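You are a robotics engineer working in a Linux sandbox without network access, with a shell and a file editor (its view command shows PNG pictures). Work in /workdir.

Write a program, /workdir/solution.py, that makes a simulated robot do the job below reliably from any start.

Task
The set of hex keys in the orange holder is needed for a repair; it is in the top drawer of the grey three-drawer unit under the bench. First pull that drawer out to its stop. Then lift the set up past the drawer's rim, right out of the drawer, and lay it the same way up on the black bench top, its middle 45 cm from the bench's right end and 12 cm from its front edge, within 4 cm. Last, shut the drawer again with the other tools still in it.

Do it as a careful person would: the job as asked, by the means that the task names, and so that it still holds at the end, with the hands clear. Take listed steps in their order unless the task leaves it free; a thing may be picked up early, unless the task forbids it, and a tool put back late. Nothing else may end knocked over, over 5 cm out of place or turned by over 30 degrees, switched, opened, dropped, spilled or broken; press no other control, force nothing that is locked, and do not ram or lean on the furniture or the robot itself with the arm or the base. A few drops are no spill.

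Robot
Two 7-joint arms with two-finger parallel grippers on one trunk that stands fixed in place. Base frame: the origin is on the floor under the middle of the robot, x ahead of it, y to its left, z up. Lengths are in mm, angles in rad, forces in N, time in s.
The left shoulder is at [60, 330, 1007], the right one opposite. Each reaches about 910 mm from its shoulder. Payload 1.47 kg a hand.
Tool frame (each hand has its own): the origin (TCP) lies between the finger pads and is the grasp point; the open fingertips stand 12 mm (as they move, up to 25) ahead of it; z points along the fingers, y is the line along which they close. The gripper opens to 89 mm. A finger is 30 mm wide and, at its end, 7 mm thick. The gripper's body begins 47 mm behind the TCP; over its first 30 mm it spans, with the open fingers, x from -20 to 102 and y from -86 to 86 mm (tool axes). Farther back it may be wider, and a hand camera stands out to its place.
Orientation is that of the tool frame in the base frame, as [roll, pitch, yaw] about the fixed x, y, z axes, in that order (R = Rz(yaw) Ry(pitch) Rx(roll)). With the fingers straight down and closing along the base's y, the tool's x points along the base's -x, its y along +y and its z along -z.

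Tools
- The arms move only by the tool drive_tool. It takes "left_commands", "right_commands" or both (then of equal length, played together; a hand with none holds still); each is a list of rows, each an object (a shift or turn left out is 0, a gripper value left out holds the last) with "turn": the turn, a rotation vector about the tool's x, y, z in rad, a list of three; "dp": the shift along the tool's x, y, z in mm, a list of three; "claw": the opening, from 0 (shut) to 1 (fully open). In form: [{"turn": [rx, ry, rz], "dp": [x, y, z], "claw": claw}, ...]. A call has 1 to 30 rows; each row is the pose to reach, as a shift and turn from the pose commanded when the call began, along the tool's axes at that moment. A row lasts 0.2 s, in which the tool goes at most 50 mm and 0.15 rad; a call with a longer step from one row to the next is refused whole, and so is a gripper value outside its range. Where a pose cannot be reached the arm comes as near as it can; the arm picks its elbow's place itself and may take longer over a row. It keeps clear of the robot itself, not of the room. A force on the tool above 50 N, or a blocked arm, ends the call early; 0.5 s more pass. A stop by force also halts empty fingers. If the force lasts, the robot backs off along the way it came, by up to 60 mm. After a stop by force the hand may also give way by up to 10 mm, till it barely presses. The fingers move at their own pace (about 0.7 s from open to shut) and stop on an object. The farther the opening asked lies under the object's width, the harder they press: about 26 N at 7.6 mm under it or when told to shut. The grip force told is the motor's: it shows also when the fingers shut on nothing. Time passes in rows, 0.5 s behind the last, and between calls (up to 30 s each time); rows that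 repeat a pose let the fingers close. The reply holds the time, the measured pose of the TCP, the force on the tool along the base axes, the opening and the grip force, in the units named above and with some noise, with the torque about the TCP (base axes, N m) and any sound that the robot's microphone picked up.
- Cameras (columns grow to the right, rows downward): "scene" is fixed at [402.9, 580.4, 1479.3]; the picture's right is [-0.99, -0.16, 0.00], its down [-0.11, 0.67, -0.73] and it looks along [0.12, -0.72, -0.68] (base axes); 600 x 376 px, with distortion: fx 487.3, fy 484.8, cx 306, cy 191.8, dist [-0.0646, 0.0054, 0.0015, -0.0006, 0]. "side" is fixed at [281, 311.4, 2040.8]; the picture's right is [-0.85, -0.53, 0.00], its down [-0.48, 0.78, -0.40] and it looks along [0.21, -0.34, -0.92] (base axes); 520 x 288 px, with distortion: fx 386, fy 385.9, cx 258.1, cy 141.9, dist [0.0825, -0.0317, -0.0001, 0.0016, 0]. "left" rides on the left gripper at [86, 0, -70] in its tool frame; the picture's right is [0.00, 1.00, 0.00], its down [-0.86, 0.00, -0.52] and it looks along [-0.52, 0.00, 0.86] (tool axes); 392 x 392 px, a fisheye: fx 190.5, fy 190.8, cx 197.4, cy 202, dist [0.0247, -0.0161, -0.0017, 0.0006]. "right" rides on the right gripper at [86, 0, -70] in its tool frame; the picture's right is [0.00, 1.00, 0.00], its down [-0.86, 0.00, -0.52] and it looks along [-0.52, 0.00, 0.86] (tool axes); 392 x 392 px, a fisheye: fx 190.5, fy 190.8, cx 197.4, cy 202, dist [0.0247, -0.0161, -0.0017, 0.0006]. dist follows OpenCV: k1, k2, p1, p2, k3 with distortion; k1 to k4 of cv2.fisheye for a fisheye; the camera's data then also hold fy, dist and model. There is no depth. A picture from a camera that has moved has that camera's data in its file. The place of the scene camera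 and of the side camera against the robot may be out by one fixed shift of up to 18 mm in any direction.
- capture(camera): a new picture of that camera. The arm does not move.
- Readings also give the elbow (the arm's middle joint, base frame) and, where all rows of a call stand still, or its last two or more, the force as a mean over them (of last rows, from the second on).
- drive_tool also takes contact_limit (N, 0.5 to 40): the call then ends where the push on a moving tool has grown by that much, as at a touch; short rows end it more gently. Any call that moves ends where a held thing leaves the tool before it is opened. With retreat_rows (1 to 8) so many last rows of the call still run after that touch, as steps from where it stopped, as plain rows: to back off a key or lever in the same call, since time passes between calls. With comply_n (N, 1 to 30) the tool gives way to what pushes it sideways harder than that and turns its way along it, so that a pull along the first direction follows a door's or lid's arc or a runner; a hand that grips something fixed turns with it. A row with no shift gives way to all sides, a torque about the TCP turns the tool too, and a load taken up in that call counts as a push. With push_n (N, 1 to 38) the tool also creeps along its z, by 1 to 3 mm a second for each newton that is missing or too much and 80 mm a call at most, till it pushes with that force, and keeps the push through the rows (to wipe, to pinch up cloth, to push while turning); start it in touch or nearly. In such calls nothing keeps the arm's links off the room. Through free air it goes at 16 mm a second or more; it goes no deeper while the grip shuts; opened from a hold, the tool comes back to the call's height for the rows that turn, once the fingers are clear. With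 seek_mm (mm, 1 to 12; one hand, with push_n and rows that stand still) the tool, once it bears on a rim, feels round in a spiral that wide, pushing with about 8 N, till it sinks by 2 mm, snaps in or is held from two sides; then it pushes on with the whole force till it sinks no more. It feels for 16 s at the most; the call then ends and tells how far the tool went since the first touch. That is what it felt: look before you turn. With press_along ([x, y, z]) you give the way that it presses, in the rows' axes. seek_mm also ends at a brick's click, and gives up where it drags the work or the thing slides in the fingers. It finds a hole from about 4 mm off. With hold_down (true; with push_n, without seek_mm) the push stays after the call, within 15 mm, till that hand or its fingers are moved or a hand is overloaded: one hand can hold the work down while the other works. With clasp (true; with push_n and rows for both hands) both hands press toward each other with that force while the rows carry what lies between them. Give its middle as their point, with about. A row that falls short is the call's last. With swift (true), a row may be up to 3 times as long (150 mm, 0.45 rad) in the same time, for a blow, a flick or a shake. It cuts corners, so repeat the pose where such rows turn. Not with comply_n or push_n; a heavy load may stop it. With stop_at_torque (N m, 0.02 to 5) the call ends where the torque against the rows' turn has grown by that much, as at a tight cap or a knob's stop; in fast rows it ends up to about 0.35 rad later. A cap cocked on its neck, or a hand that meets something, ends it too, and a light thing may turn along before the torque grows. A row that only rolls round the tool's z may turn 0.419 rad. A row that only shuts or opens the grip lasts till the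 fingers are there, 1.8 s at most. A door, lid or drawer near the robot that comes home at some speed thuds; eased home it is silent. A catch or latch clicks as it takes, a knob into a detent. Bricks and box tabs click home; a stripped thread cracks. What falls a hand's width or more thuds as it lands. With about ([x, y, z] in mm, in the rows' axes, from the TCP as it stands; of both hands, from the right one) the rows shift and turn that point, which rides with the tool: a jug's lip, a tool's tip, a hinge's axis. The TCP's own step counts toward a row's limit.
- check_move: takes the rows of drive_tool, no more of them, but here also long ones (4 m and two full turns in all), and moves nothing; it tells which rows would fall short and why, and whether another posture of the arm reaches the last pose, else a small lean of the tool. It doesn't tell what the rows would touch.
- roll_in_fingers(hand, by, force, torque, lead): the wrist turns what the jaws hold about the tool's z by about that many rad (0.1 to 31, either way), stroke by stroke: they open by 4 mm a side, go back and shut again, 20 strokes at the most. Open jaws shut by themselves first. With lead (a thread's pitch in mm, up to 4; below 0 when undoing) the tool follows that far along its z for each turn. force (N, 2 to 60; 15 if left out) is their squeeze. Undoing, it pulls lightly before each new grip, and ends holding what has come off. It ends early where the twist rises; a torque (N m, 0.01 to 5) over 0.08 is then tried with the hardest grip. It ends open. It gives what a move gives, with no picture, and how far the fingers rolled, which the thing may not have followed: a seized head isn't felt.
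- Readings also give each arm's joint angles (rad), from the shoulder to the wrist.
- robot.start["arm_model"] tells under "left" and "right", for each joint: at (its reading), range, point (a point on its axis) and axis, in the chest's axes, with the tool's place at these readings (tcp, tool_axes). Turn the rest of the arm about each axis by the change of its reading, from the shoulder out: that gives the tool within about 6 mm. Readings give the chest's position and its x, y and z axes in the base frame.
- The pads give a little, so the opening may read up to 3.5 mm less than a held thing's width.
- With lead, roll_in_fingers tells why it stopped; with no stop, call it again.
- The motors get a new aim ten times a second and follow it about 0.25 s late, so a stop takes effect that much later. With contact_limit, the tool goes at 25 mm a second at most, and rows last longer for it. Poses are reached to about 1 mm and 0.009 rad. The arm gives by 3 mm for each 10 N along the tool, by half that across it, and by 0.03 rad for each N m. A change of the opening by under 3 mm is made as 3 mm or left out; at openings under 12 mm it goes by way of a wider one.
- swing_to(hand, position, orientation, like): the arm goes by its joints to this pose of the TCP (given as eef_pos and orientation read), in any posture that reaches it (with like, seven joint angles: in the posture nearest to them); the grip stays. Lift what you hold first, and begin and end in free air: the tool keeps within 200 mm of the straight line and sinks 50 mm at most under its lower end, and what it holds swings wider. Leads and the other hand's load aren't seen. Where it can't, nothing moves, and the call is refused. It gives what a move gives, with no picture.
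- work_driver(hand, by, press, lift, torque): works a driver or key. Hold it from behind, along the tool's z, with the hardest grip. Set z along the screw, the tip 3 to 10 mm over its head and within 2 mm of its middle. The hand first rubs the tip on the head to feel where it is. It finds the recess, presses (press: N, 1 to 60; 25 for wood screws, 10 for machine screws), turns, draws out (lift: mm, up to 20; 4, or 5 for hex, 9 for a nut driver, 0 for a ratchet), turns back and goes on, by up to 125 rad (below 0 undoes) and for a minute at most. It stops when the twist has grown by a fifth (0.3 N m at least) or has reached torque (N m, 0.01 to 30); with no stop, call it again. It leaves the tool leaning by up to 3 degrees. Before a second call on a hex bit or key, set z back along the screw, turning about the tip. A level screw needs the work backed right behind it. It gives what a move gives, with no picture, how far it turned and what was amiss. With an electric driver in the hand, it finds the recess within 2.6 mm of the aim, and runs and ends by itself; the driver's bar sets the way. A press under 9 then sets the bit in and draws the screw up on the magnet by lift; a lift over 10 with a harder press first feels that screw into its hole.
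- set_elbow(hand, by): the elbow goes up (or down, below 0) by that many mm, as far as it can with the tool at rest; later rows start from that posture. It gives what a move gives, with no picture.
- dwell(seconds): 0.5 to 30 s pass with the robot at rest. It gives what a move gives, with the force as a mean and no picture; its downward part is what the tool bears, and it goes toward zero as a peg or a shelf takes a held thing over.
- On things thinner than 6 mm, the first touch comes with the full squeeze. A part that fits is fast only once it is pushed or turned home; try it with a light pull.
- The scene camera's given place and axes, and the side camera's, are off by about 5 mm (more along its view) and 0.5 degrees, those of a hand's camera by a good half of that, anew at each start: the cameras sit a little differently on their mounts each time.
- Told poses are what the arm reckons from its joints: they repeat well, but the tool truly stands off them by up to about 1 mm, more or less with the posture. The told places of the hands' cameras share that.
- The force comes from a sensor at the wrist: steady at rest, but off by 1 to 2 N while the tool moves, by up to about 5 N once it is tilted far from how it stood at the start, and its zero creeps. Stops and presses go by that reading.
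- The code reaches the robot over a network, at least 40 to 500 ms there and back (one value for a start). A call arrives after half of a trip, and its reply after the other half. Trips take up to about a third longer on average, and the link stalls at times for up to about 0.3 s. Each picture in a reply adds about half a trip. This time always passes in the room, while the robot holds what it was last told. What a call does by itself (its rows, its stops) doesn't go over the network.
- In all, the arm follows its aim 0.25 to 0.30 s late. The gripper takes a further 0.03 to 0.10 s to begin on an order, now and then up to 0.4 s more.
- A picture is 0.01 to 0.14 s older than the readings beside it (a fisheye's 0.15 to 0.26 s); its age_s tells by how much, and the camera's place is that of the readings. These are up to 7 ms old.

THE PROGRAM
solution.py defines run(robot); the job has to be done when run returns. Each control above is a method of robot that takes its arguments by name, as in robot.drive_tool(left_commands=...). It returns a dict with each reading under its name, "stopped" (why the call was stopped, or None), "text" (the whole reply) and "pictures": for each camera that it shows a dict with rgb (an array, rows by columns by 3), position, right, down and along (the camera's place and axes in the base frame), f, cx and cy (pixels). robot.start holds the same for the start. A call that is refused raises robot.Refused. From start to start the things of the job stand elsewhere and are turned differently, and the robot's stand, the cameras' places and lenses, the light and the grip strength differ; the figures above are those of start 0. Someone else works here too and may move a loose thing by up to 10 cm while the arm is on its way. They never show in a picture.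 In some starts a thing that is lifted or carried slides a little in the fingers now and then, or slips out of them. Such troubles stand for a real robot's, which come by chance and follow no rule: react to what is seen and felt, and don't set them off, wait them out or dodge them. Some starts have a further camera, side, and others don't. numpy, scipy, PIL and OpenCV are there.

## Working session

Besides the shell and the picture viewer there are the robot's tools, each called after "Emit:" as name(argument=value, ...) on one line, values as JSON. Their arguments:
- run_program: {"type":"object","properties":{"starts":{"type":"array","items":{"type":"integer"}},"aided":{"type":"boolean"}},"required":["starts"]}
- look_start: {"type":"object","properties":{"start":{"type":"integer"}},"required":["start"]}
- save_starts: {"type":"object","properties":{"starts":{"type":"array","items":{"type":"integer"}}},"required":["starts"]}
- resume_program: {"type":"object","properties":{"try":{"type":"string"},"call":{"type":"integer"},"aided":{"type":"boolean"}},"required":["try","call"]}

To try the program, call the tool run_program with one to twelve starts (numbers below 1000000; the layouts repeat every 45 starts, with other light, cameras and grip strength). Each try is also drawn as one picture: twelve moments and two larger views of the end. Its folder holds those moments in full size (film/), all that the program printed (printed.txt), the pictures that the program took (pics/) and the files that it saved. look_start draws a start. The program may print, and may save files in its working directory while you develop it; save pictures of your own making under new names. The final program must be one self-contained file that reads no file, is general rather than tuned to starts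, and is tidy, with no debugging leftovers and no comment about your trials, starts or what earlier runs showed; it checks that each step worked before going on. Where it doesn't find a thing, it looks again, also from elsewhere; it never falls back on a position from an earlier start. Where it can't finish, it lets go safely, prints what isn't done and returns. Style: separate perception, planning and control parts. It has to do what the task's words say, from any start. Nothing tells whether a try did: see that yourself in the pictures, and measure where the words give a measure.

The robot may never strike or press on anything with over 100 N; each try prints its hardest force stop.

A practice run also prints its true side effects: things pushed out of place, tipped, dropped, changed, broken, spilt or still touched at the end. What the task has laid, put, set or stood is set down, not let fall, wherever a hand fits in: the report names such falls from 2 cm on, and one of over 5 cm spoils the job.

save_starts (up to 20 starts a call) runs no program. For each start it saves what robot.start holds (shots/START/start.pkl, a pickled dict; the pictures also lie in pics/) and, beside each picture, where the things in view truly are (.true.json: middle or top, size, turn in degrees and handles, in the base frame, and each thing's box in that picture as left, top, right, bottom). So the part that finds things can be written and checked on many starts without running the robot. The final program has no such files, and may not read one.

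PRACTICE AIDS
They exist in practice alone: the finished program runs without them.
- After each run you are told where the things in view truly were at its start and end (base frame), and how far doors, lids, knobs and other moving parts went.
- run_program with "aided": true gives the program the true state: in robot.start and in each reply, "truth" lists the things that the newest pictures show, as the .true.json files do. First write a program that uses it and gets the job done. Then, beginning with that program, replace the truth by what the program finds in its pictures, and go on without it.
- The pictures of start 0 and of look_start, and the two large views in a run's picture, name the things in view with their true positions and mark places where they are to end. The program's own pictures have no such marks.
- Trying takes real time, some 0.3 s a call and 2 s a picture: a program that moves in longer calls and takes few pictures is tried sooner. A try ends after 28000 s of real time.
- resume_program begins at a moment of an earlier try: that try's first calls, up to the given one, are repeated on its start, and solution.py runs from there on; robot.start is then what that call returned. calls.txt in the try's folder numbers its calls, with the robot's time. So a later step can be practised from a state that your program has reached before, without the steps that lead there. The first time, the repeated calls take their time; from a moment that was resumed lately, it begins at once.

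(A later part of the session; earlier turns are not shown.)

```bash
cd /workdir && cat parts/c_plan.py parts/x_explore.py
```

```text
# ----------------------------------------------------------------------------------------------
# Planning: the robot's shape, its kinematics and paths that keep clear of things
# ----------------------------------------------------------------------------------------------

FULL_OPENING = 88.8
CAMERA_PLACE = np.array([86.0, 0.0, -70.0])
CAMERA_VIEW = unit([-0.52, 0.0, 0.86])
JOINT_MARGIN = 0.08

# Balls (x, y, z, radius) that cover the right arm's links at zero joint angles, from the shoulder.
LINK_BALLS = (
    [(0, 0, -215, 62), (0, 0, -145, 52), (0, 0, -75, 52), (0, 0, 0, 54), (0, 45, 0, 54)],
    [(0, 100, 0, 56), (0, 85, 60, 52), (0, 50, 120, 52), (0, 10, 170, 50)],
    [(5, 5, 215, 50), (30, 5, 260, 52), (52, 10, 293, 54), (52, -35, 293, 52)],
    [(52, -95, 293, 56), (35, -85, 345, 48), (10, -55, 395, 48), (-15, -20, 440, 46),
     (-25, 0, 480, 44)],
    [(-25, -15, 515, 42), (-25, -50, 555, 40), (-25, -72, 595, 40), (-25, -72, 635, 46)],
    [(-25, -25, 635, 44), (-25, 15, 635, 46), (-63, 8, 635, 44), (-101, 0, 630, 48),
     (-101, 0, 668, 43), (-101, 0, 705, 43)],
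)

# Balls that cover the gripper's body, its plug, its control box and its camera, in tool axes.
BODY_BALLS = np.array(
    [(0, 0, -150, 43), (0, 48, -162, 18), (0, -48, -162, 18), (-48, 0, -122, 23),
     (-48, 0, -100, 23), (86, 0, -73, 23), (68, 0, -98, 12), (50, 0, -122, 14)]
    + [(0, y, z, r) for y in (-24, 0, 24) for z, r in ((-122, 37), (-96, 31), (-76, 26))]
    + [(x, y, -58, 13) for x in (-9, 9) for y in (-26, -9, 9, 26)], float)

# The robot's own stand: (low corner, high corner) of its plate, column, mast and head.
STAND = (((-135, -462, 688), (160, 462, 742)), ((-95, -95, 0), (95, 95, 690)),
         ((-135, -35, 740), (-65, 35, 1400)), ((-270, -160, 1360), (40, 160, 1620)))


def knuckle_place(opening):
    """(y, z) in tool axes of the joint that carries a finger."""
    y = opening / 2 + 26.0
    return y, -91.0 + np.sqrt(55.0 ** 2 - (y - 35.0) ** 2)


def fingertip_reach(opening):
    """How far the fingertips stand ahead of the TCP."""
    return knuckle_place(opening)[1] + 61.0


def finger_balls(opening):
    """Balls that cover both fingers and their linkage, in tool axes."""
    y, z = knuckle_place(opening)
    pad, tip = opening / 2, fingertip_reach(opening)
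    balls = [(x, pad + r, tip - back, r) for x in (-11, 0, 11)
             for back, r in ((4, 4), (12, 4.5), (21, 5.5), (31, 7))]
    balls += [(x, y - 13, z + 15, 10) for x in (-7, 7)] + [(x, y, z, 11) for x in (-6, 6)]
    balls += [(0, y + 2, z - 16, 14), (0, (y + 35) / 2 + 10, (z - 91) / 2 - 6, 14)]
    balls = np.array(balls, float)
    return np.vstack([balls, balls * [1, -1, 1, 1]])


def tool_balls(opening, load=None):
    parts = [BODY_BALLS, finger_balls(opening)]
    return np.vstack(parts if load is None else parts + [load])


def posed(balls, p, R):
    """The middles of balls given in tool axes, for tool poses (..., 3) and (..., 3, 3)."""
    return balls[:, :3] @ np.swapaxes(R, -1, -2) + p[..., None, :]


class Boxes:
    """Upright boxes, each given as (origin, yaw, low corner, high corner)."""

    def __init__(self, boxes):
        self.boxes = [(turn(UP, yaw), local_to_base(origin, yaw, np.add(low, high) / 2),
                       np.subtract(high, low) / 2) for origin, yaw, low, high in boxes]

    def clearance(self, middles, radii):
        """The least gap between the balls (..., n, 3) and the boxes."""
        gap = np.full(middles.shape[:-1], np.inf)
        for axes, centre, half in self.boxes:
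            d = np.abs((middles - centre) @ axes) - half
            outside = np.maximum(d, 0.0)
            deepest = np.maximum(np.maximum(d[..., 0], d[..., 1]), d[..., 2])
            distance = np.sqrt(np.einsum("...i,...i", outside, outside)) + np.minimum(deepest, 0)
            gap = np.minimum(gap, distance)
        return (gap - radii).min(-1)


def ball_gap(a, radii_a, b, radii_b):
    """The least gap between two sets of balls."""
    square = ((a * a).sum(-1)[..., :, None] + (b * b).sum(-1)[..., None, :]
              - 2 * a @ np.swapaxes(b, -1, -2))
    return (np.sqrt(np.maximum(square, 0)) - radii_a[:, None] - radii_b).min((-1, -2))


class Arm:
    """Kinematics and shape of one arm. All methods take many postures at once."""

    def __init__(self, start, side):
        model = start["arm_model"][side]
        chest, axes = np.array(start["chest position"]), np.array(start["chest axes"])
        self.rest = np.array(model["at"])
        self.limits = np.array(model["range"]) + [JOINT_MARGIN, -JOINT_MARGIN]
        self.points = np.array(model["point"]) @ axes + chest
        self.axes = unit(np.array(model["axis"]) @ axes)
        self.tcp = np.array(model["tcp"]) @ axes + chest
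        self.tool = Rotation.from_matrix((np.array(model["tool_axes"]) @ axes).T).as_matrix()
        self.shoulder = self.points[0]
        self.skew = [np.cross(np.eye(3), axis) for axis in self.axes]
        mirror = np.array([1, -1 if side == "left" else 1, 1, 1])
        self.links = []
        for balls, (R, t) in zip(LINK_BALLS, self._links(np.zeros(7))):
            balls = np.array(balls, float) * mirror
            balls[:, :3] = (balls[:, :3] + self.shoulder - t) @ R
            self.links.append(balls)
        self.radii = np.concatenate([balls[:, 3] for balls in self.links])
        self.link_of = np.concatenate([[i] * len(balls) for i, balls in enumerate(self.links)])

    def _links(self, q):
        change = (np.asarray(q, float) - self.rest)[..., None, None]
        R, t, links = np.eye(3), np.zeros(3), []
        for i, (K, point) in enumerate(zip(self.skew, self.points)):
            angle = change[..., i, :, :]
            r = np.eye(3) + np.sin(angle) * K + (1 - np.cos(angle)) * (K @ K)
            t = t + (R @ (point - r @ point)[..., None])[..., 0]
            R = R @ r
            links.append((R, t))
        return links

    def pose(self, q):
        R, t = self._links(q)[-1]
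        return R @ self.tcp + t, R @ self.tool

    def shape(self, q):
        """The middles of the links' balls, and the tool's pose."""
        links = self._links(q)
        middles = np.concatenate([posed(b, t, R) for b, (R, t) in zip(self.links, links)], -2)
        R, t = links[-1]
        return middles, R @ self.tcp + t, R @ self.tool

    def _linearise(self, q, p, R):
        """The pose error and the Jacobian, with 300 mm counted as one radian."""
        links = self._links(q)
        last_R, last_t = links[-1]
        tcp = last_R @ self.tcp + last_t
        axes = np.stack([r @ a for (r, _), a in zip(links, self.axes)], -2)
        points = np.stack([r @ c + t for (r, t), c in zip(links, self.points)], -2)
        jacobian = np.concatenate([np.cross(axes, tcp[..., None, :] - points) / 300, axes], -1)
        error = np.concatenate([(p - tcp) / 300, turn_between(last_R @ self.tool, R)], -1)
        return error, jacobian

    def solve(self, q, p, R, rounds=40):
        """From postures q to the poses by the least joint motion: postures, and which got there."""
        for _ in range(rounds):
            error, jacobian = self._linearise(q, p, R)
            damping = 1e-5 + 0.05 * (error ** 2).sum(-1)[..., None, None]
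            normal = np.swapaxes(jacobian, -1, -2) @ jacobian + damping * np.eye(6)
            step = (jacobian @ np.linalg.solve(normal, error[..., None]))[..., 0]
            q = np.clip(q + step, *self.limits.T)
        error, _ = self._linearise(q, p, R)
        return q, np.abs(error).max(-1) < 2e-3

    def agility(self, q):
        """The Jacobian's least singular value: zero where the arm cannot follow some motion."""
        return np.linalg.svd(self._linearise(q, *self.pose(q))[1], compute_uv=False)[..., -1]


class Space:
    """What one arm has to keep clear of: the room, the stand, itself and the other arm."""

    STAND_BOXES = Boxes([(np.zeros(3), 0.0, low, high) for low, high in STAND])

    def __init__(self, arm, room, other_balls, opening, load=None):
        self.arm, self.room, self.other = arm, Boxes(room), other_balls
        self.tool = tool_balls(opening, load)
        self.coarse_tool = np.vstack([BODY_BALLS[:8], [(0, 0, -100, 52)]]
                                     + [[(0, s * (opening / 2 + 16), -50, 28),
                                         (0, s * opening / 2, 0, 26)] for s in (-1, 1)])

    def tool_gap(self, p, R):
        return self.room.clearance(posed(self.tool, p, R), self.tool[:, 3])

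    def arm_gap(self, q):
        """The least gap of the links to the room, and of the links and the tool to the robot."""
        middles, p, R = self.arm.shape(q)
        link, radii = self.arm.link_of, self.arm.radii
        balls = np.concatenate([middles, posed(self.coarse_tool, p, R)], -2)
        link = np.concatenate([link, [6] * len(self.coarse_tool)])
        radii = np.concatenate([radii, self.coarse_tool[:, 3]])

        def part(first, last):
            chosen = (link >= first) & (link <= last)
            return balls[..., chosen, :], radii[chosen]

        return np.min([self.room.clearance(*part(1, 5)),
                       self.STAND_BOXES.clearance(*part(2, 6)),
                       ball_gap(*part(1, 6), self.other[:, :3], self.other[:, 3]),
                       ball_gap(*part(0, 0), *part(3, 6)) + 5,
                       ball_gap(*part(1, 2), *part(5, 6)) + 5,
                       ball_gap(*part(3, 3), *part(6, 6)) + 5], axis=0)

    def gap(self, q):
        return np.minimum(self.arm_gap(q), self.tool_gap(*self.arm.pose(q)))


def between(a, b, step):
    """Postures on the straight way from a to b, both included."""
    return np.linspace(a, b, 2 + int(np.abs(b - a).max() / step))


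def find_path(space, start, goal, rng, margin=35.0, allowed=None):
    """A list of postures joined by clear straight joint moves (RRT-connect), or None."""
    ends = np.array([start, goal])
    end_gaps = space.gap(ends)

    def clear_part(a, b):
        way = between(a, b, 0.04)
        from_ends = np.linalg.norm(way[:, None] - ends, axis=-1)
        needed = np.minimum(margin, (end_gaps - 3 + 40 * from_ends).min(-1))
        good = space.gap(way) >= needed
        if allowed is not None:
            good &= allowed(way)
        return way[:len(way) if good.all() else int(np.argmin(good))], good.all()

    def grow(tree, target):
        nodes, parents = tree
        nearest = int(np.argmin(np.linalg.norm(np.array(nodes) - target, axis=1)))
        way, whole = clear_part(nodes[nearest], target)
        if not whole and len(way) < 5:
            return False, False
        nodes.append(way[-1 if whole else -3])
        parents.append(nearest)
        return True, whole

    def branch(tree):
        nodes, parents = tree
        index, postures = len(nodes) - 1, []
        while index >= 0:
            postures.append(nodes[index])
            index = parents[index]
        return postures

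    def shorten(path):
        for _ in range(40):
            if len(path) == 2:
                break
            i, j = sorted(rng.choice(len(path) - 1, 2, replace=False))
            a, b = (path[k] + rng.random() * (path[k + 1] - path[k]) for k in (i, j))
            if clear_part(a, b)[1]:
                path = path[:i + 1] + [a, b] + path[j + 1:]
        kept = [0]
        while kept[-1] < len(path) - 1:
            kept.append(next(j for j in range(len(path) - 1, kept[-1], -1)
                             if j == kept[-1] + 1 or clear_part(path[kept[-1]], path[j])[1]))
        return [path[k] for k in kept]

    if clear_part(start, goal)[1]:
        return [start, goal]
    trees = ([start], [-1]), ([goal], [-1])
    for attempt in range(500):
        grown, other = trees[attempt % 2], trees[1 - attempt % 2]
        spread = 0.3 + attempt / 300
        sample = start + rng.random() * (goal - start) + rng.normal(0, spread, 7)
        if grow(grown, np.clip(sample, *space.arm.limits.T))[0] and grow(other, grown[0][-1])[1]:
            return shorten(branch(trees[0])[::-1] + branch(trees[1])[1:])
    return None


def straight_poses(keys, step=30.0, turn_step=0.12):
    """Poses (candidates, n, ...) on the straight ways through key poses (candidates, keys, ...)."""
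    places, axes = keys
    out_p, out_R = [places[:, 0]], [axes[:, 0]]
    for k in range(places.shape[1] - 1):
        shift, spin = places[:, k + 1] - places[:, k], turn_between(axes[:, k], axes[:, k + 1])
        count = 1 + int(max(np.linalg.norm(shift, axis=1).max() / step,
                            np.linalg.norm(spin, axis=1).max() / turn_step))
        for share in np.arange(1, count + 1) / count:
            out_p.append(places[:, k] + share * shift)
            out_R.append(Rotation.from_rotvec(share * spin).as_matrix() @ axes[:, k])
    return np.stack(out_p, 1), np.stack(out_R, 1)


@dataclass
class Stroke:
    """A way to carry out one of several candidate tool paths."""
    index: int
    first: np.ndarray
    last: np.ndarray
    cost: float


def rate_strokes(space, postures, indices, places, axes, margin):
    """Follow tool paths from the postures as the robot would; keep those that stay clear."""
    arm = space.arm
    first, cost = postures, np.zeros(len(postures))
    for k in range(places.shape[1]):
        if not len(postures):
            return []
        before = postures
        postures, good = arm.solve(postures, places[indices, k], axes[indices, k], rounds=4)
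        gap, agility = space.arm_gap(postures), arm.agility(postures)
        slack = np.minimum(postures - arm.limits[:, 0], arm.limits[:, 1] - postures).min(-1)
        good &= (gap > margin) & (agility > 0.03) & (slack > 0.01)
        good &= np.abs(postures - before).max(-1) < 0.5
        cost = np.maximum(cost, np.maximum(margin + 35 - gap, 0) / 12
                          + np.maximum(0.16 - agility, 0) * 20 + np.maximum(0.3 - slack, 0) * 6)
        postures, first, indices, cost = postures[good], first[good], indices[good], cost[good]
    return [Stroke(*entry) for entry in zip(indices, first, postures, cost)]


def find_strokes(space, posture, paths, costs, rng, margin=22.0, seeds=24):
    """Postures from which straight moves run through a path's key poses; the best come first.

    paths: candidates, each an equally long list of (place, orientation); costs: one for each.
    """
    if not paths:
        return []
    arm = space.arm
    places, axes = straight_poses([np.array([[pose[i] for pose in path] for path in paths])
                                   for i in (0, 1)])
    indices = np.repeat(np.arange(len(paths)), seeds)
    spread = np.tile(np.linspace(0, 1.6, seeds), len(paths))[:, None]
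    starts = np.clip(posture + spread * rng.normal(size=(len(indices), 7)), *arm.limits.T)
    postures, good = arm.solve(starts, places[indices, 0], axes[indices, 0], rounds=25)
    strokes = rate_strokes(space, postures[good], indices[good], places, axes, margin)
    for stroke in strokes:
        stroke.cost += costs[stroke.index] + 0.3 * np.linalg.norm(stroke.first - posture)
    return sorted(strokes, key=lambda stroke: stroke.cost)

import pickle
class Hand:
    def __init__(s, rig, side): s.rig=rig; s.side=side; s.arm=Arm(rig.robot.start,side); s.aim=s.pose()
    def rd(s,k): return np.array(s.rig.last[f'{s.side}_{k}'])
    def pose(s): return s.rd('eef_pos'), Rotation.from_euler('xyz', s.rd('orientation')).as_matrix()
    def q(s): return s.rd('joint angles')
    def log(s,t):
        r=s.rig.last; h=s.side
        print(t,h, r['time'], r[h+'_eef_pos'], 'F',r[h+'_contact_force'],'T',r[h+'_ft_torque'], r[h+'_opening'], r[h+'_gripper_force'], r[h+'_joint angles'], [l for l in r['text'].split('\n') if not l.startswith(('left','right','chest','time'))], [t.get('now') for t in r['truth'] if 'top drawer' in t['name']])
    def space(s,room,opening=None):
        o=s.rig.hands['left' if s.side=='right' else 'right']
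        m,p,R=o.arm.shape(o.q()); t=np.vstack([BODY_BALLS[:8],[(0,0,-100,52),(0,55,-45,35),(0,-55,-45,35),(0,45,0,22),(0,-45,0,22)]])
        return Space(s.arm,room,np.vstack([np.c_[m,o.arm.radii],np.c_[posed(t,p,R),t[:,3]]]),float(s.rd('opening')) if opening is None else opening)
    def go(s,room,q):
        path=find_path(s.space(room),s.q(),q,s.rig.rng)
        for a,b in zip(path,path[1:]):
            for w in between(a,b,0.8)[1:]:
                p,R=s.arm.pose(w)
                s.rig.last=s.rig.robot.swing_to(hand=s.side,position=p.tolist(),orientation=Rotation.from_matrix(R).as_euler('xyz').tolist(),like=w.tolist()); s.aim=p,R
                print('swing dev',np.abs(s.q()-w).max().round(3), s.rig.last['time'], s.rig.last['stopped'])
                if s.rig.last['stopped']: raise Failure('hit')
    def move(s,p,R=None,step=25,**k):
        p0,R0=s.aim; R=R0 if R is None else R
        dp=R0.T@(np.array(p)-p0); w=Rotation.from_matrix(R0.T@R).as_rotvec()
        n=int(max(1,np.ceil(np.linalg.norm(dp)/step),np.ceil(np.linalg.norm(w)/.12)))
        rows=[{'dp':list(dp*i/n),'turn':list(w*i/n)} for i in range(1,n+1)]
        s.rig.last=s.rig.robot.drive_tool(**{s.side+'_commands':rows},**k); s.log('move')
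        s.aim=s.pose() if s.rig.last['stopped'] or 'comply_n' in k else (np.array(p),R)
    def claw(s,w):
        s.rig.last=s.rig.robot.drive_tool(**{s.side+'_commands':[{'claw':w/FULL_OPENING}]}); s.log('claw')
    def stroke(s,room,paths,costs=None,**k):
        st=find_strokes(s.space(room),s.q(),paths,np.zeros(len(paths)) if costs is None else costs,s.rig.rng,**k)[0]
        s.go(room,st.first); return paths[st.index]
    def look(s,room,eye,target,downs):
        paths=[]
        for d in downs:
            C=tool_axes(target-eye,d); T=tool_axes(CAMERA_VIEW,np.array([-1.,0,0])); R=C@T.T
            paths.append([(eye-R@CAMERA_PLACE,R)])
        sp=s.space(room); paths=[p for p in paths if sp.tool_gap(*p[0])>20]
        s.stroke(room,paths); return s.snap()
    def snap(s):
        s.rig.last=s.rig.robot.dwell(seconds=.5)
        return s.rig.robot.capture(camera=s.side)
class Rig:
    def __init__(s,robot):
        s.robot=robot; s.last=robot.start; s.rng=np.random.default_rng(0); s.hands={k:Hand(s,k) for k in SIDES}
def room(h,yaw,out=0,front=True):
    B=[((-22,-385,190),(800,2000,230)),((10,-385,120),(800,2000,200)),((52,-212,-570),(550,212,92)),((10,-385,-570),(90,-280,200)),((170,-385,200),(800,2000,330)),((350,-385,200),(800,2000,520))]
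    if front: B+=[((35-out,-207,-68),(60,207,66)),((-6-out,-85,-6),(35-out,85,6))]
    return [(h,yaw,a,b) for a,b in B]
def run(robot):
    t=[t for t in robot.start['truth'] if 'top drawer' in t['name']][0]
    h=np.array(t['handles'][0]); inw=-unit(t['axis']); yaw=np.arctan2(inw[1],inw[0]); left=np.cross(UP,inw)
    rig=Rig(robot); a=min(rig.hands.values(),key=lambda x:np.linalg.norm(x.arm.shoulder-h)); b=[x for x in rig.hands.values() if x is not a][0]
    a.claw(32)
    paths=[]
    for tilt,roll,off in itertools.product((55,),(1,-1),(-30,0,30)):
        z=leaning(inw,tilt); R=tool_axes(z,roll*left); g=h+off*left-9*z
        paths.append([(g-60*z,R),(g,R),(g-180*inw,R),(g-180*inw-50*z,R)])
    P=a.stroke(room(h,yaw),paths); a.snap()
    a.move(*P[1],contact_limit=8); a.snap(); a.claw(0); a.snap(); p=P[1][0]
    a.move(p-6*inw,step=2); a.move(p-15*inw,step=3); a.move(p-40*inw,step=5); a.move(p-100*inw,step=8); a.move(*P[2],step=8)
    robot.capture(camera='scene'); robot.capture(camera='side')
    a.claw(32); a.move(*P[3]); a.claw(50)
    dirs=[heading(yaw+k*np.pi/4) for k in range(8)]
    rm=room(h,yaw,180)
    a.look(rm,h-140*inw+UP*260,h-140*inw,dirs)
    a.look(rm,h-200*inw+UP*230+120*left,h-120*inw,dirs)
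    paths=[]
    for tilt,roll,off in itertools.product((0,),(1,-1),(-120,-60,0,60,120)):
        z=leaning(inw,tilt); R=tool_axes(z,roll*left); g=h+off*left+46*inw+72*UP
        paths.append([(g-180*inw-60*z,R),(g-180*inw,R),(g-465*inw,R),(g-465*inw-60*z,R)])
    P=a.stroke(rm,paths); a.snap()
    a.move(*P[1],contact_limit=8); a.claw(0); a.snap(); p=P[1][0]
    a.move(p-230*inw,step=10); a.move(p-260*inw,step=4,contact_limit=12);a.move(p-290*inw,step=3,contact_limit=12)
    robot.capture(camera='scene'); robot.capture(camera='side')
    a.claw(50); a.move(a.aim[0]+UP*60); a.claw(88.8)
    rm=room(h,yaw,455)
    a.look(rm,h-230*inw+UP*330,h-200*inw-50*UP,dirs)
    a.look(rm,h-260*inw+UP*200+120*left,h-200*inw-50*UP,dirs)
    r=a.look(rm,h-260*inw+UP*200-120*left,h-200*inw-50*UP,dirs)
    for t in r['truth']: print(t)
    robot.capture(camera='scene'); robot.capture(camera='side')
```

```bash
cd /workdir && cat dev.py t5.py t6.py grid.py
```

```text
import json, cv2, numpy as np
class Cam:
    def __init__(s, d):
        s.p=np.array(d['position'],float); s.R=np.array([d['right'],d['down'],d['along']],float)
        u,_,v=np.linalg.svd(s.R); s.R=u@v
        s.K=np.array([[d['f'],0,d['cx']],[0,d.get('fy',d['f']),d['cy']],[0,0,1.]]); s.d=np.array(d.get('dist',[0]*5),float); s.fish=d.get('model')=='fisheye'
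        s.rgb=d.get('rgb')
    def proj(s,P):
        P=np.asarray(P,float); c=(P-s.p)@s.R.T
        if s.fish:
            r=np.hypot(c[...,0],c[...,1]); t=np.arctan2(r,c[...,2]); k=s.d
            td=t*(1+k[0]*t**2+k[1]*t**4+k[2]*t**6+k[3]*t**8); xy=c[...,:2]*(td/np.maximum(r,1e-9))[...,None]
        else:
            x=c[...,0]/c[...,2]; y=c[...,1]/c[...,2]; r2=x*x+y*y; k1,k2,p1,p2,k3=s.d
            f=1+k1*r2+k2*r2**2+k3*r2**3
            xy=np.stack([x*f+2*p1*x*y+p2*(r2+2*x*x), y*f+p1*(r2+2*y*y)+2*p2*x*y],-1)
        return xy*[s.K[0,0],s.K[1,1]]+s.K[:2,2]
    def ray(s,uv):
        uv=np.asarray(uv,float).reshape(-1,1,2)
        xy=(cv2.fisheye.undistortPoints(uv,s.K,s.d) if s.fish else cv2.undistortPoints(uv,s.K,s.d)).reshape(-1,2)
        d=np.c_[xy,np.ones(len(xy))]@s.R
        return d/np.linalg.norm(d,axis=1,keepdims=True)
    def onz(s,uv,z,ax=2):
        d=s.ray(uv); return s.p+d*((z-s.p[ax])/d[:,ax])[:,None]
def load(f):
    f=f.rsplit('.png',1)[0]
    d=json.load(open(f+'.json')); d['rgb']=cv2.imread(f+'.png')[...,::-1].copy(); return d
def tri(obs):
    A=np.zeros((3,3)); b=np.zeros(3)
    for c,uv in obs:
        d=c.ray(uv)[0]; M=np.eye(3)-np.outer(d,d); A+=M; b+=M@c.p
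    P=np.linalg.solve(A,b)
    return P.round(1),[float(np.linalg.norm(c.proj(P)-uv).round(1)) for c,uv in obs]
exec(open('parts/a_head.py').read()); exec(open('parts/c_plan.py').read())
import pickle, json, glob, time, os
np.set_printoptions(precision=2,suppress=True,linewidth=170)
def truth(i):
    th={}
    for f in glob.glob(f'shots/{i}/pics/*.true.json'):
        for t in json.load(open(f))['things']: th[t['name']]=t
    d=th['top drawer unit drawer']; inw=-unit(d['axis']); return np.array(d['handles'][0],float), np.arctan2(inw[1],inw[0])
def room(h,yaw,out=0,front=True):
    B=[((-22,-385,190),(800,2000,230)),((10,-385,120),(800,2000,200)),((52,-212,-570),(550,212,92)),((10,-385,-570),(90,-280,200)),((170,-385,200),(800,2000,330)),((350,-385,200),(800,2000,520))]
    if front: B+=[((35-out,-207,-68),(60,207,66))]
    return [(h,yaw,a,b) for a,b in B]
def other(arm,q):
    m,p,R=arm.shape(np.array(q)); t=np.vstack([BODY_BALLS[:8],[(0,0,-100,52),(0,55,-45,35),(0,-55,-45,35),(0,45,0,22),(0,-45,0,22)]])
    return np.vstack([np.c_[m,arm.radii],np.c_[posed(t,p,R),t[:,3]]])
if __name__=='__main__':
  rng=np.random.default_rng(0); seen=set()
  for i in range(32):
    s=pickle.load(open(f'shots/{i}/start.pkl','rb')); h,yaw=truth(i)
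    if tuple(h) in seen: continue
    seen.add(tuple(h)); inw=heading(yaw); left=np.cross(UP,inw)
    arms={k:Arm(s,k) for k in SIDES}
    for side in SIDES:
        o=[k for k in SIDES if k!=side][0]; q=np.array(s[side+'_joint angles'])
        ob=other(arms[o],s[o+'_joint angles'])[:9]
        sp=Space(arms[side],room(h,yaw),ob,32)
        t0=time.time(); res=[]
        for pull in (150,220):
            paths=[];lab=[]
            for tilt,roll,off in itertools.product((40,50,60,70),(1,-1),(-35,0,35)):
                z=leaning(inw,tilt); R=tool_axes(z,roll*left); g=h+off*left-8*z
                paths.append([(g-60*z,R),(g,R),(g-pull*inw,R),(g-pull*inw-50*z,R)]); lab.append((tilt,roll,off))
            st=find_strokes(sp,q,paths,np.zeros(len(paths)),rng)
            res.append((len(st),sorted({lab[x.index][0] for x in st}),(lab[st[0].index],round(st[0].cost,1)) if st else None))
        paths=[];lab=[]
        for tilt,roll,off in itertools.product((-15,0,15),(1,-1),(-120,-60,0,60,120)):
            z=leaning(inw,tilt); R=tool_axes(z,roll*left); g=h+off*left+44*inw+70*UP
            paths.append([(g-170*inw-60*z,R),(g-170*inw,R),(g-465*inw,R),(g-465*inw-60*z,R)]); lab.append((tilt,roll,off))
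        st=find_strokes(sp,q,paths,np.zeros(len(paths)),rng)
        res.append((len(st),sorted({lab[x.index][0] for x in st}),(lab[st[0].index],round(st[0].cost,1)) if st else None))
        print(i,h,side,res,round(time.time()-t0,1))
exec(open('parts/a_head.py').read()); exec(open('parts/b_percep.py').read()); exec(open('parts/c_plan.py').read())
import pickle, json, glob, time, os
from t5 import truth
from grid import grid
np.set_printoptions(precision=1,suppress=True,linewidth=170)
def sview(s,k):
    p=np.array(s[k+'_eef_pos']); R=Rotation.from_euler('xyz',s[k+'_orientation']).as_matrix(); b=tool_balls(s[k+'_opening'])
    return View(s['pictures'][k],np.c_[posed(b,p,R),b[:,3]])
if __name__=='__main__':
  ims=[]
  for i in range(32):
    s=pickle.load(open(f'shots/{i}/start.pkl','rb')); h,yaw=truth(i); t0=time.time()
    V=[sview(s,k) for k in SIDES]
    out=[]
    for vs in (V,V[:1],V[1:]):
        d,sc=spot_drawer_unit(vs); out.append(f'{d.handle[:2]-h[:2]} {np.degrees(d.yaw-yaw):.0f} {sc[0]:.2f} {sc[1]:.2f}')
    print(i,' | '.join(out),round(time.time()-t0,1))
    if i in (0,9,12): 
        for v in V:
            im=v.rgb[...,::-1].copy(); im[~v.open,2]+=60; ims.append(np.clip(im,0,255).astype(np.uint8))
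  grid(ims,'tmp/g.png',3,500)
import sys, cv2, numpy as np, os
def grid(files, out, cols=3, h=600):
    ims=[]
    for f in files:
        im=cv2.imread(f) if isinstance(f,str) else f
        im=cv2.resize(im,None,fx=h/im.shape[0],fy=h/im.shape[0],interpolation=cv2.INTER_CUBIC)
        if isinstance(f,str): cv2.putText(im,'/'.join(f.split('/')[-3::2]),(5,15),0,0.5,(0,255,255),1)
        ims.append(im)
    rows=[np.hstack(ims[i:i+cols]) for i in range(0,len(ims),cols)]
    w=max(r.shape[1] for r in rows)
    cv2.imwrite(out,np.vstack([np.pad(r,((0,0),(0,w-r.shape[1]),(0,0))) for r in rows]))
if __name__=='__main__':
    grid(sys.argv[4:], sys.argv[1], int(sys.argv[2]), int(sys.argv[3]))
```

```bash
cd /workdir && ls runs/006_start1/pics runs/006_start1 && python3 grid.py tmp/g.png 4 392 $(ls runs/006_start1/pics/*.png | head -16)
```

```text
runs/006_start1:
calls.txt
film
film.png
pics
printed.txt
solution.py

runs/006_start1/pics:
000_left.json
000_left.png
000_right.json
000_right.png
000_scene.json
000_scene.png
000_side.json
000_side.png
010_right.json
010_right.png
013_right.json
013_right.png
017_right.json
017_right.png
025_scene.json
025_scene.png
026_side.json
026_side.png
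038_right.json
038_right.png
042_right.json
042_right.png
045_right.json
045_right.png
050_right.json
050_right.png
056_scene.json
056_scene.png
057_side.json
057_side.png
065_right.json
065_right.png
070_right.json
070_right.png
081_right.json
081_right.png
082_scene.json
082_scene.png
083_side.json
083_side.png
```

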